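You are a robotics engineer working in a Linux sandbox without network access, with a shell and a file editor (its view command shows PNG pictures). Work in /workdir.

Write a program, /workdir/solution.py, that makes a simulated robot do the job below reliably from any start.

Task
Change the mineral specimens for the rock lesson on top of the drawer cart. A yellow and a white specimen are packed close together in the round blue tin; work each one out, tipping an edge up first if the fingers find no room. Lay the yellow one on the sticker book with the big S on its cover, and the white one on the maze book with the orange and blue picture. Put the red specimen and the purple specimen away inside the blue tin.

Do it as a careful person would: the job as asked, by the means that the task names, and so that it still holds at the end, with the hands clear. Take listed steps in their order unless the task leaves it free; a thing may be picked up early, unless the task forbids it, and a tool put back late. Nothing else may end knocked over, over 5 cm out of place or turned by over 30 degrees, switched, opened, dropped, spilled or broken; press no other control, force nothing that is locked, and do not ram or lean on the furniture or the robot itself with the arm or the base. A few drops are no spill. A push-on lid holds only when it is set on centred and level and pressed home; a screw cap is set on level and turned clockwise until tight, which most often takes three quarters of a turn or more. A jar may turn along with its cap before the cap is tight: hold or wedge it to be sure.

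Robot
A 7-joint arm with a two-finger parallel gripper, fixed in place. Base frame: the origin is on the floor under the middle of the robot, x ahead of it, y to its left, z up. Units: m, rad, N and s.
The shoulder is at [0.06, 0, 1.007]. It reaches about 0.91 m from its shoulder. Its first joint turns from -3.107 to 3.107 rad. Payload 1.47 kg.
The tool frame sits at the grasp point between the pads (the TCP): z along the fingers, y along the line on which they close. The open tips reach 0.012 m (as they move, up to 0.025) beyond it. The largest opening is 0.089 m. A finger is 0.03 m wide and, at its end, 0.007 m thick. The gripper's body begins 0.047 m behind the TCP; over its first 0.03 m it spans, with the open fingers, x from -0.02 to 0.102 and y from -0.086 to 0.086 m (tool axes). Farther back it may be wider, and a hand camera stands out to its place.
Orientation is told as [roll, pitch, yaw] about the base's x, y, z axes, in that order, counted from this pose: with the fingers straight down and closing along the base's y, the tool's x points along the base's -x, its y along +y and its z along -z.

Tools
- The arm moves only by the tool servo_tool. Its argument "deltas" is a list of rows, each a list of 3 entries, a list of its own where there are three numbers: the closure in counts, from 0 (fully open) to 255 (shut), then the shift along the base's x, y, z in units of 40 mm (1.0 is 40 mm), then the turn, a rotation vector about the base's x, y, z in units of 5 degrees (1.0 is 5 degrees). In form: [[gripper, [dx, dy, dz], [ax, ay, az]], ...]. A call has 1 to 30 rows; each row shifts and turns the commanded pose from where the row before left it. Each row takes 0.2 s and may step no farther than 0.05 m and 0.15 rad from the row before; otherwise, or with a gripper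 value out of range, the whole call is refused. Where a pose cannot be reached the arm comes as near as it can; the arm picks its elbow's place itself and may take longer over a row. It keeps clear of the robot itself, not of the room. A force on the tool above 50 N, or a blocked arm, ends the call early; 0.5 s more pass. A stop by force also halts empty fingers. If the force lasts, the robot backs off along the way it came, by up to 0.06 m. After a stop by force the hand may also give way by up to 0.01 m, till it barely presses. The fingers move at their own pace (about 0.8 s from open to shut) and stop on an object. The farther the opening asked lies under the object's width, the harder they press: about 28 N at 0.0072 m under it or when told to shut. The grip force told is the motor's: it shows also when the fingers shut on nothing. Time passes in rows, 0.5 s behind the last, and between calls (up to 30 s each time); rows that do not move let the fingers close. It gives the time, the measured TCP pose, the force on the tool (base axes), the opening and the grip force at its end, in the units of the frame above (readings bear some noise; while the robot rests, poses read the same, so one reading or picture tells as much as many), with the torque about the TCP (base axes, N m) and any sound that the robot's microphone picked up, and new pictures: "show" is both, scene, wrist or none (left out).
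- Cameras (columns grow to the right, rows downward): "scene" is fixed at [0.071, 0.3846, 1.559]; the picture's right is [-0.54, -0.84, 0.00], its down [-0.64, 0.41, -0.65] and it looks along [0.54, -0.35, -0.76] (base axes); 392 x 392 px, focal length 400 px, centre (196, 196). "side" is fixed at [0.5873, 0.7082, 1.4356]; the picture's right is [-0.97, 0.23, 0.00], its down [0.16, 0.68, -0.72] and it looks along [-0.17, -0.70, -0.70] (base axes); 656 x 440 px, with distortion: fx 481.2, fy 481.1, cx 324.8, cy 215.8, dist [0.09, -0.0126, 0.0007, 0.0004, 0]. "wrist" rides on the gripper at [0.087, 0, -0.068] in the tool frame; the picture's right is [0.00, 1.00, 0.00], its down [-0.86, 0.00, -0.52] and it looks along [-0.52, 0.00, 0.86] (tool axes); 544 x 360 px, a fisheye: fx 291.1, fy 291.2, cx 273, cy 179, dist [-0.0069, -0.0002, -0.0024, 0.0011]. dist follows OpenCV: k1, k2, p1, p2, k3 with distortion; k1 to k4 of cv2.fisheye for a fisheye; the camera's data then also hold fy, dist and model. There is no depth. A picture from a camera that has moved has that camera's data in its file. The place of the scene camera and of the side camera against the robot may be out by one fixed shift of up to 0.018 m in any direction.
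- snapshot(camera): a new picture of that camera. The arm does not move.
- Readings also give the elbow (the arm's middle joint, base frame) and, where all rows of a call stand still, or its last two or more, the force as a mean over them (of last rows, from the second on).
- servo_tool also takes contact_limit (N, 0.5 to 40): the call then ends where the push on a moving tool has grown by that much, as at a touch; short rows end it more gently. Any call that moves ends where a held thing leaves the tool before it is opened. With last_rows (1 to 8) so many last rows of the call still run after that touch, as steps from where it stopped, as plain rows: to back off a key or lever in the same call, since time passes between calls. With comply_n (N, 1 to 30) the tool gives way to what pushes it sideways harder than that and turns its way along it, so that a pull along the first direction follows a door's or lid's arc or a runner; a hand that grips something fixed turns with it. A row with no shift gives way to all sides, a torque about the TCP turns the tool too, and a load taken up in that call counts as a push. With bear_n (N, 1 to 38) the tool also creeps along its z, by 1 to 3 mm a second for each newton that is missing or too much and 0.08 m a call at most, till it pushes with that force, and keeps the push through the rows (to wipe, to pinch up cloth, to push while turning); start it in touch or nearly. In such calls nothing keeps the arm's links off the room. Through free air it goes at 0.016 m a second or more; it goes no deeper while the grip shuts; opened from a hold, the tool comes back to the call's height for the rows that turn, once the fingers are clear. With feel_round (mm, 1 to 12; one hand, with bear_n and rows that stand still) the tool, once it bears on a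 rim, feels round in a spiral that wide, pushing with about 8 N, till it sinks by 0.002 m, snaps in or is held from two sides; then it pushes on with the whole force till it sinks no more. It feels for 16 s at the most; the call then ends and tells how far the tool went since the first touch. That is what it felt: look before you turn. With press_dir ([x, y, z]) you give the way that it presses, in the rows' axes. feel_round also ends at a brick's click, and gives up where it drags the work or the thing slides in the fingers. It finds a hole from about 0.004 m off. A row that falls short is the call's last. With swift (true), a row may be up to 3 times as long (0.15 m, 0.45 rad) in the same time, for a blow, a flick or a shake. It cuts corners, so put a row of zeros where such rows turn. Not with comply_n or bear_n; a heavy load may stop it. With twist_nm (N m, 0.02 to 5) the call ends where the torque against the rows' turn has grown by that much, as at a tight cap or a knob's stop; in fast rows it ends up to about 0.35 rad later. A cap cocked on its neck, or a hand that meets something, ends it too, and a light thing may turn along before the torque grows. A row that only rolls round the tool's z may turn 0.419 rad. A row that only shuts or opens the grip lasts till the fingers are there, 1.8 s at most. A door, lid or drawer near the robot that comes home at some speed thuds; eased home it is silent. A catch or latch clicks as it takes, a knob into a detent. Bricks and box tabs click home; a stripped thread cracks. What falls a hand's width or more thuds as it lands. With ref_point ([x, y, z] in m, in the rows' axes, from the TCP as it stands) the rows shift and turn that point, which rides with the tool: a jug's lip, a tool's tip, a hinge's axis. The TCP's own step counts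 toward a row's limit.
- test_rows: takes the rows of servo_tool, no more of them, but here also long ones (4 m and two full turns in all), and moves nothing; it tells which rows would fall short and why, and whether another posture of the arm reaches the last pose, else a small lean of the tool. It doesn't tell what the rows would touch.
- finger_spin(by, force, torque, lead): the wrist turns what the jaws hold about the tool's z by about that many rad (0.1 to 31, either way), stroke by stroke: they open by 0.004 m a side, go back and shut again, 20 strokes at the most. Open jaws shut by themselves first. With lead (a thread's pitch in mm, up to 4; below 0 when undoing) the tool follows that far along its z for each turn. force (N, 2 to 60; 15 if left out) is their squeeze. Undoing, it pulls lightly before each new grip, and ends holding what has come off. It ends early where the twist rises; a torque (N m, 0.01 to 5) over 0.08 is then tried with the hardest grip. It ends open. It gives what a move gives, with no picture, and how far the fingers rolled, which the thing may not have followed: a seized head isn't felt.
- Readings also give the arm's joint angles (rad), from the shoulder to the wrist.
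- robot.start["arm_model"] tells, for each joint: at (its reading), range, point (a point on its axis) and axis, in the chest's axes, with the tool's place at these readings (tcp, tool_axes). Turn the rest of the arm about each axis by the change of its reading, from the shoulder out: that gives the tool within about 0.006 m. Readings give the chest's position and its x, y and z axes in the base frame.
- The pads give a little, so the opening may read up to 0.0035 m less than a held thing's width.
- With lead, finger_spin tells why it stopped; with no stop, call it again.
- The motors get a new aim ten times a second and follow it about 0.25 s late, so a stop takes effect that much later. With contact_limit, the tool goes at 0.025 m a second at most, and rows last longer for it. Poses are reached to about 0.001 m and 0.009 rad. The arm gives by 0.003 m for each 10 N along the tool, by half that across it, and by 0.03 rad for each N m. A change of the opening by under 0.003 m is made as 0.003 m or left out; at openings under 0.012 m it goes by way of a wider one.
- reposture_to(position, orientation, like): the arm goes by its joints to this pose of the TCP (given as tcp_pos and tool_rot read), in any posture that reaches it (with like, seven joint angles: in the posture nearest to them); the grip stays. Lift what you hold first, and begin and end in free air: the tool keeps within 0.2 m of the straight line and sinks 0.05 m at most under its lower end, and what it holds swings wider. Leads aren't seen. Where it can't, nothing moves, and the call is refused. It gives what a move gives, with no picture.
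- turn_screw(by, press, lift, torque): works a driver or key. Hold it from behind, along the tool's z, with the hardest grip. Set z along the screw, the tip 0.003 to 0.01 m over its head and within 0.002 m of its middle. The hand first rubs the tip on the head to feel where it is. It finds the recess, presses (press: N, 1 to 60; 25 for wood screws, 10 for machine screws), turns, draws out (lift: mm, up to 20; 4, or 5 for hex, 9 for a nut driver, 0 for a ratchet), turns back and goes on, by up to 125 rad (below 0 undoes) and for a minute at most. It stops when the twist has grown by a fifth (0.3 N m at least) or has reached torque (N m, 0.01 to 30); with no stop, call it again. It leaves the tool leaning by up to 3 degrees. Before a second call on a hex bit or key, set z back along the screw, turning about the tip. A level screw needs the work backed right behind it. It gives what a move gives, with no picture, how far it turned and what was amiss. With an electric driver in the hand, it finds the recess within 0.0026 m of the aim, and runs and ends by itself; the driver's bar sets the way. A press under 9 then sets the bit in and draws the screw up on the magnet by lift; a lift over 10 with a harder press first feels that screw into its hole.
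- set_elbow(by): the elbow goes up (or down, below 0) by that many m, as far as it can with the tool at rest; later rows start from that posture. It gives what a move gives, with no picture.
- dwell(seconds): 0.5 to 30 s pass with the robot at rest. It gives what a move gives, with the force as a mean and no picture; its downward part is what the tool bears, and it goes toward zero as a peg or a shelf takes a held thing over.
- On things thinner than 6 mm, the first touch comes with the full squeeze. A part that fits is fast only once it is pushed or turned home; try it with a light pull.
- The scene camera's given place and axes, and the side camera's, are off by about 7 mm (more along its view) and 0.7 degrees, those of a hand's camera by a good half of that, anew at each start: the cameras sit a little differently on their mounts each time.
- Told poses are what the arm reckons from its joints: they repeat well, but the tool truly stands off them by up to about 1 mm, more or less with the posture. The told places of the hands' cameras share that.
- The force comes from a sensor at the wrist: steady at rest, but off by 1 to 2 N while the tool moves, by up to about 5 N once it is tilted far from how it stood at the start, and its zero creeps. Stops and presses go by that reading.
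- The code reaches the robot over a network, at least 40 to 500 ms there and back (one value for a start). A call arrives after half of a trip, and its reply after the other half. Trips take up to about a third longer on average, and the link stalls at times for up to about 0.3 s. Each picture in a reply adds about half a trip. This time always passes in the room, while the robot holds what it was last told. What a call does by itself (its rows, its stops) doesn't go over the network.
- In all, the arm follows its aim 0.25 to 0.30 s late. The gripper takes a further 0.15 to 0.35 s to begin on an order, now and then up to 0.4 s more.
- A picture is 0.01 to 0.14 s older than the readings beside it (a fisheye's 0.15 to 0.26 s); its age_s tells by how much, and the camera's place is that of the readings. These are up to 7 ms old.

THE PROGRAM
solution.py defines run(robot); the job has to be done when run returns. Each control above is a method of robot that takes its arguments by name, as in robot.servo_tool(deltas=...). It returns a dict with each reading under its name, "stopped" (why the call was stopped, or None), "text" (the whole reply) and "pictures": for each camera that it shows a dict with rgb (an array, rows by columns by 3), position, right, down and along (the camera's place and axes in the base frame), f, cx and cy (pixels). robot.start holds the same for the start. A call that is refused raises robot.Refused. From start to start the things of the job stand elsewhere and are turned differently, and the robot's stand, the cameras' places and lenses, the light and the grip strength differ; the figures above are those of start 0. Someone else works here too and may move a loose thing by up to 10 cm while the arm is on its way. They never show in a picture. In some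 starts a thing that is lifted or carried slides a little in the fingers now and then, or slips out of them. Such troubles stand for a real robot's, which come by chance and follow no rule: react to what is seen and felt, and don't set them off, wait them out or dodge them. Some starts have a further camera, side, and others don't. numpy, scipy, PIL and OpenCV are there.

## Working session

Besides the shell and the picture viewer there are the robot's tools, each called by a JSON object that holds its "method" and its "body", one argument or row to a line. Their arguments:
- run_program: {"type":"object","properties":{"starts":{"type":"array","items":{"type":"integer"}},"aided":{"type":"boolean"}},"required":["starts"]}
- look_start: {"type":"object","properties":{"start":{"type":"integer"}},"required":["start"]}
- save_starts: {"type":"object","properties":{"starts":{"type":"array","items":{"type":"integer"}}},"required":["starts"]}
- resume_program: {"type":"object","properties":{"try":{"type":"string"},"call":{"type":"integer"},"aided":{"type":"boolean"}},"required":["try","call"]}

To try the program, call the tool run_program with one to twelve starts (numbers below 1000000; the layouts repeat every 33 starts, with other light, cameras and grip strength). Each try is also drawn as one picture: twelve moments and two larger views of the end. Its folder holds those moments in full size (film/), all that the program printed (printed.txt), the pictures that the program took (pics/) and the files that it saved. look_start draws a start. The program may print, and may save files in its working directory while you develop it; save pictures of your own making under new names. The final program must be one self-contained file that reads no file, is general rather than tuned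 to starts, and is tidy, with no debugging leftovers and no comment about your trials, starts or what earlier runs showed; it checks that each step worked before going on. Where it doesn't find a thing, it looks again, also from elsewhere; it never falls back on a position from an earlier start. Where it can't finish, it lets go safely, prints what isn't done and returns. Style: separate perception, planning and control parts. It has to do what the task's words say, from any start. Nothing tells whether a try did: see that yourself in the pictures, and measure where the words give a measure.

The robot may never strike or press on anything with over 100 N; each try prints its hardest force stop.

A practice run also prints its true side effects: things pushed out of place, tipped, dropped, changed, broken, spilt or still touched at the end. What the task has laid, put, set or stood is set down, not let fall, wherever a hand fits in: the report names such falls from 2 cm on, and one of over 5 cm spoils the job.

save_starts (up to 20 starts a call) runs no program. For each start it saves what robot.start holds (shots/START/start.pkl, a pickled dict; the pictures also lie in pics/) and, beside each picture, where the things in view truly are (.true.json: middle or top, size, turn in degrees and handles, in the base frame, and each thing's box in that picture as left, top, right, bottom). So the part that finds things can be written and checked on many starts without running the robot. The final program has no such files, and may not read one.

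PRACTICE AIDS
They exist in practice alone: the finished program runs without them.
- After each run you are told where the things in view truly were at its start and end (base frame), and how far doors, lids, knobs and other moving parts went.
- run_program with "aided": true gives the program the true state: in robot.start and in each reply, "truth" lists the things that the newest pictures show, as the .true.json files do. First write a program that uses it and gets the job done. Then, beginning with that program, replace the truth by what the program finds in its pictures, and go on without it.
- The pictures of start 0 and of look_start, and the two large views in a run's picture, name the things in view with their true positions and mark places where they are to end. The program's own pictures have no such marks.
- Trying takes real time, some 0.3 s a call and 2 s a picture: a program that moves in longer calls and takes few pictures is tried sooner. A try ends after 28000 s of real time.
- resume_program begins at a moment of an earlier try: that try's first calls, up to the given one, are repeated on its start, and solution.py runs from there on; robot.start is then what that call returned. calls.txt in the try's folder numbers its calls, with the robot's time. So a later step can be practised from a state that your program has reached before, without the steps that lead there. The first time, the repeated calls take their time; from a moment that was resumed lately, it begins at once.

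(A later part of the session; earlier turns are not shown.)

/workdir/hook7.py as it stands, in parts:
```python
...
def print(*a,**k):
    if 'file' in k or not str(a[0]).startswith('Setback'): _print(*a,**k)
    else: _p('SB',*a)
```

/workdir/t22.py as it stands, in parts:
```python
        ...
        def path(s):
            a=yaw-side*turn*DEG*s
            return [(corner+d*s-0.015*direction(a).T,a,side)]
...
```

{"method": "run_program", "body": {
  "starts": [32],
  "aided": false
}}

```text
start 32: the program ran to its end; ended at 286 s after 184 calls; force stops 0; side effects: none; picture: runs/044_start32/film.png
truly, at the start (base frame, m): pyrite specimen middle [0.572, 0.137, 0.805], turned 180.0 degrees; sticker book middle [0.467, 0.328, 0.793], turned 159.0 degrees; quartz specimen middle [0.624, 0.138, 0.808], turned -180.0 degrees; puzzle book middle [0.415, 0.065, 0.792], turned 83.0 degrees; jasper specimen middle [0.433, 0.178, 0.801], turned 131.0 degrees; notions tin middle [0.6, 0.136, 0.81], turned 180.0 degrees; amethyst specimen middle [0.403, -0.039, 0.803], turned 28.0 degrees; cart crayon drawer middle [0.508, 0.165, 0.704], slid to 0.0 (shut 0.0, open 0.23); crayon middle [0.447, 0.277, 0.695], turned 1.0 degrees
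truly, at the end (base frame, m): pyrite specimen middle [0.465, 0.33, 0.807], turned 180.0 degrees; sticker book middle [0.467, 0.328, 0.793], turned 159.0 degrees; quartz specimen middle [0.417, 0.066, 0.809], turned 175.0 degrees; puzzle book middle [0.415, 0.065, 0.792], turned 83.0 degrees; jasper specimen middle [0.629, 0.13, 0.805], turned 175.0 degrees; notions tin middle [0.601, 0.136, 0.81], turned -180.0 degrees; amethyst specimen middle [0.592, 0.159, 0.807], turned 56.0 degrees
truly, parts that move: cart crayon drawer slides from 0 (shut) to 230 (open) mm: 0 at the start, 0 to 0 on the way, 0 at the end; cart pencil drawer slides from 0 (shut) to 230 (open) mm: 0 at the start, 0 to 0 on the way, 0 at the end; cart marker drawer slides from 0 (shut) to 230 (open) mm: 0 at the start, 0 to 0 on the way, 0 at the end; copier copy key slides from 0 (shut) to 3 (open) mm: -0 at the start, -0 to -0 on the way, -0 at the end; copier power key slides from 0 (shut) to 3 (open) mm: -0 at the start, -0 to -0 on the way, -0 at the end
All four specimens are in their places.
```

View /workdir/runs/043_start27/film.png

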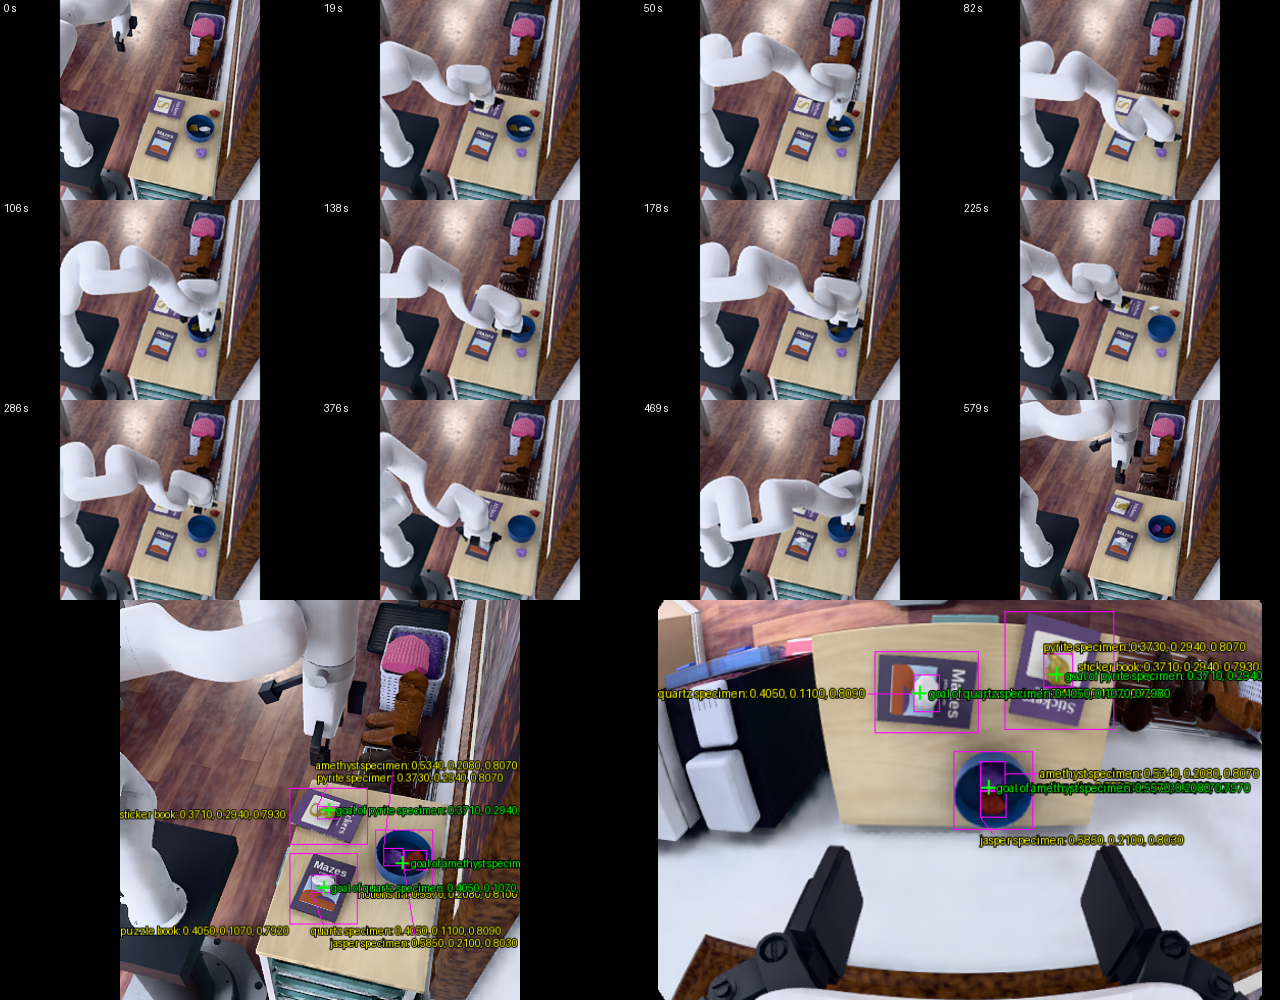

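```bash
cd /workdir && ls runs/043_start27 runs/043_start27/film; ls runs/043_start27/pics | tail -6
```

```text
runs/043_start27:
calls.txt
film
film.png
pics
printed.txt
solution.py

runs/043_start27/film:
00_0s.png
01_19s.png
02_50s.png
03_82s.png
04_106s.png
05_138s.png
06_178s.png
07_225s.png
08_286s.png
09_376s.png
10_469s.png
11_579s.png
385_wrist.json
385_wrist.png
388_wrist.json
388_wrist.png
391_wrist.json
391_wrist.png
```

```bash
cd /workdir && md5sum solution.py && md5sum runs/04[234]_*/solution.py | cut -c1-32 | sort | uniq -c; grep -n -i -E "truth|pickle|open\(|DBG|debug|trial" solution.py; grep -H Setback runs/04[234]_*/printed.txt | sed 's/runs\/0.._//; s/\/printed.txt//'; python - <<'E'
import glob,cv2,numpy as np,os
ims=[]
for d in sorted(glob.glob('runs/04[34]_start*')):
    p=sorted(glob.glob(d+'/pics/*_wrist.png'))
    if p: im=cv2.imread(p[-1])[0:230,120:430]
    elif os.path.exists(d+'/film.png'): im=cv2.resize(cv2.imread(d+'/film.png')[600:856,790:1135],(310,230))
    else: continue
    im=im.copy(); cv2.putText(im,d.split('start')[1],(4,222),0,0.7,(0,0,255),2); ims.append(im)
print(len(ims),'end pictures')
if ims:
    while len(ims)%5: ims.append(np.zeros_like(ims[0]))
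    cv2.imwrite('ends.png',np.vstack([np.hstack(ims[i:i+5]) for i in range(0,len(ims),5)]))
E
```

```text
efff8b6a365f3bf1978a25cda6fad983  solution.py
     19 efff8b6a365f3bf1978a25cda6fad983
start145:Setback: the yellow specimen slipped out of the fingers.
start145:Setback: the white specimen slipped out of the fingers.
start147:Setback: the fingers did not come upon the red specimen.
start149:Setback: the yellow specimen slipped out of the fingers.
start150:Setback: the fingers did not come upon the red specimen.
start21:Setback: the fingers did not come upon the red specimen.
start22:Setback: the fingers rode up a sloping flank of the white specimen.
start25:Setback: the fingers did not come upon the purple specimen.
start27:Setback: the yellow specimen slipped out of the fingers.
start27:Setback: the fingers did not come upon the white specimen.
start27:Setback: the white specimen slipped out of the fingers.
start27:Setback: the red specimen slipped out of the fingers.
start29:Setback: the fingers met something beside the red specimen.
start29:Setback: the red specimen slipped out of the fingers.
start31:Setback: the fingers did not come upon the red specimen.
13 end pictures
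```

View /workdir/ends.png

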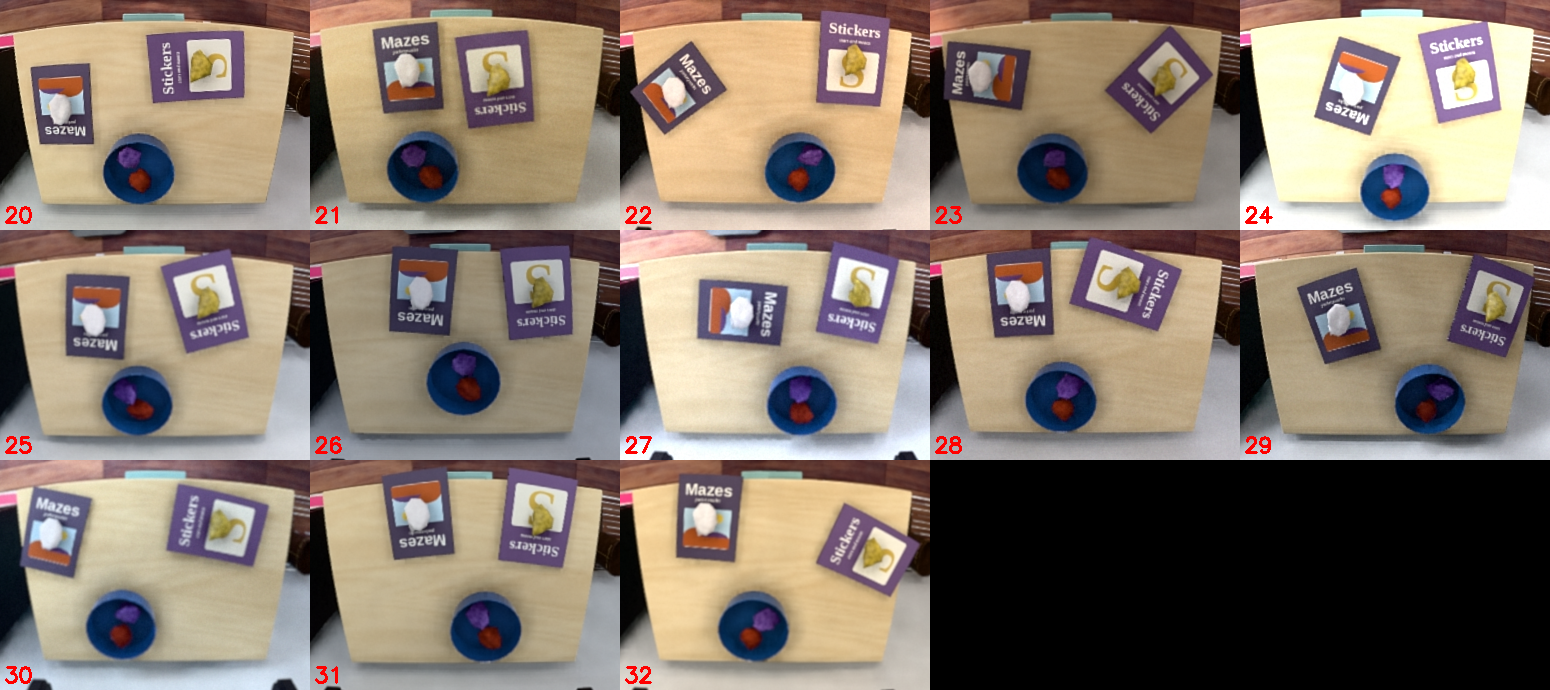

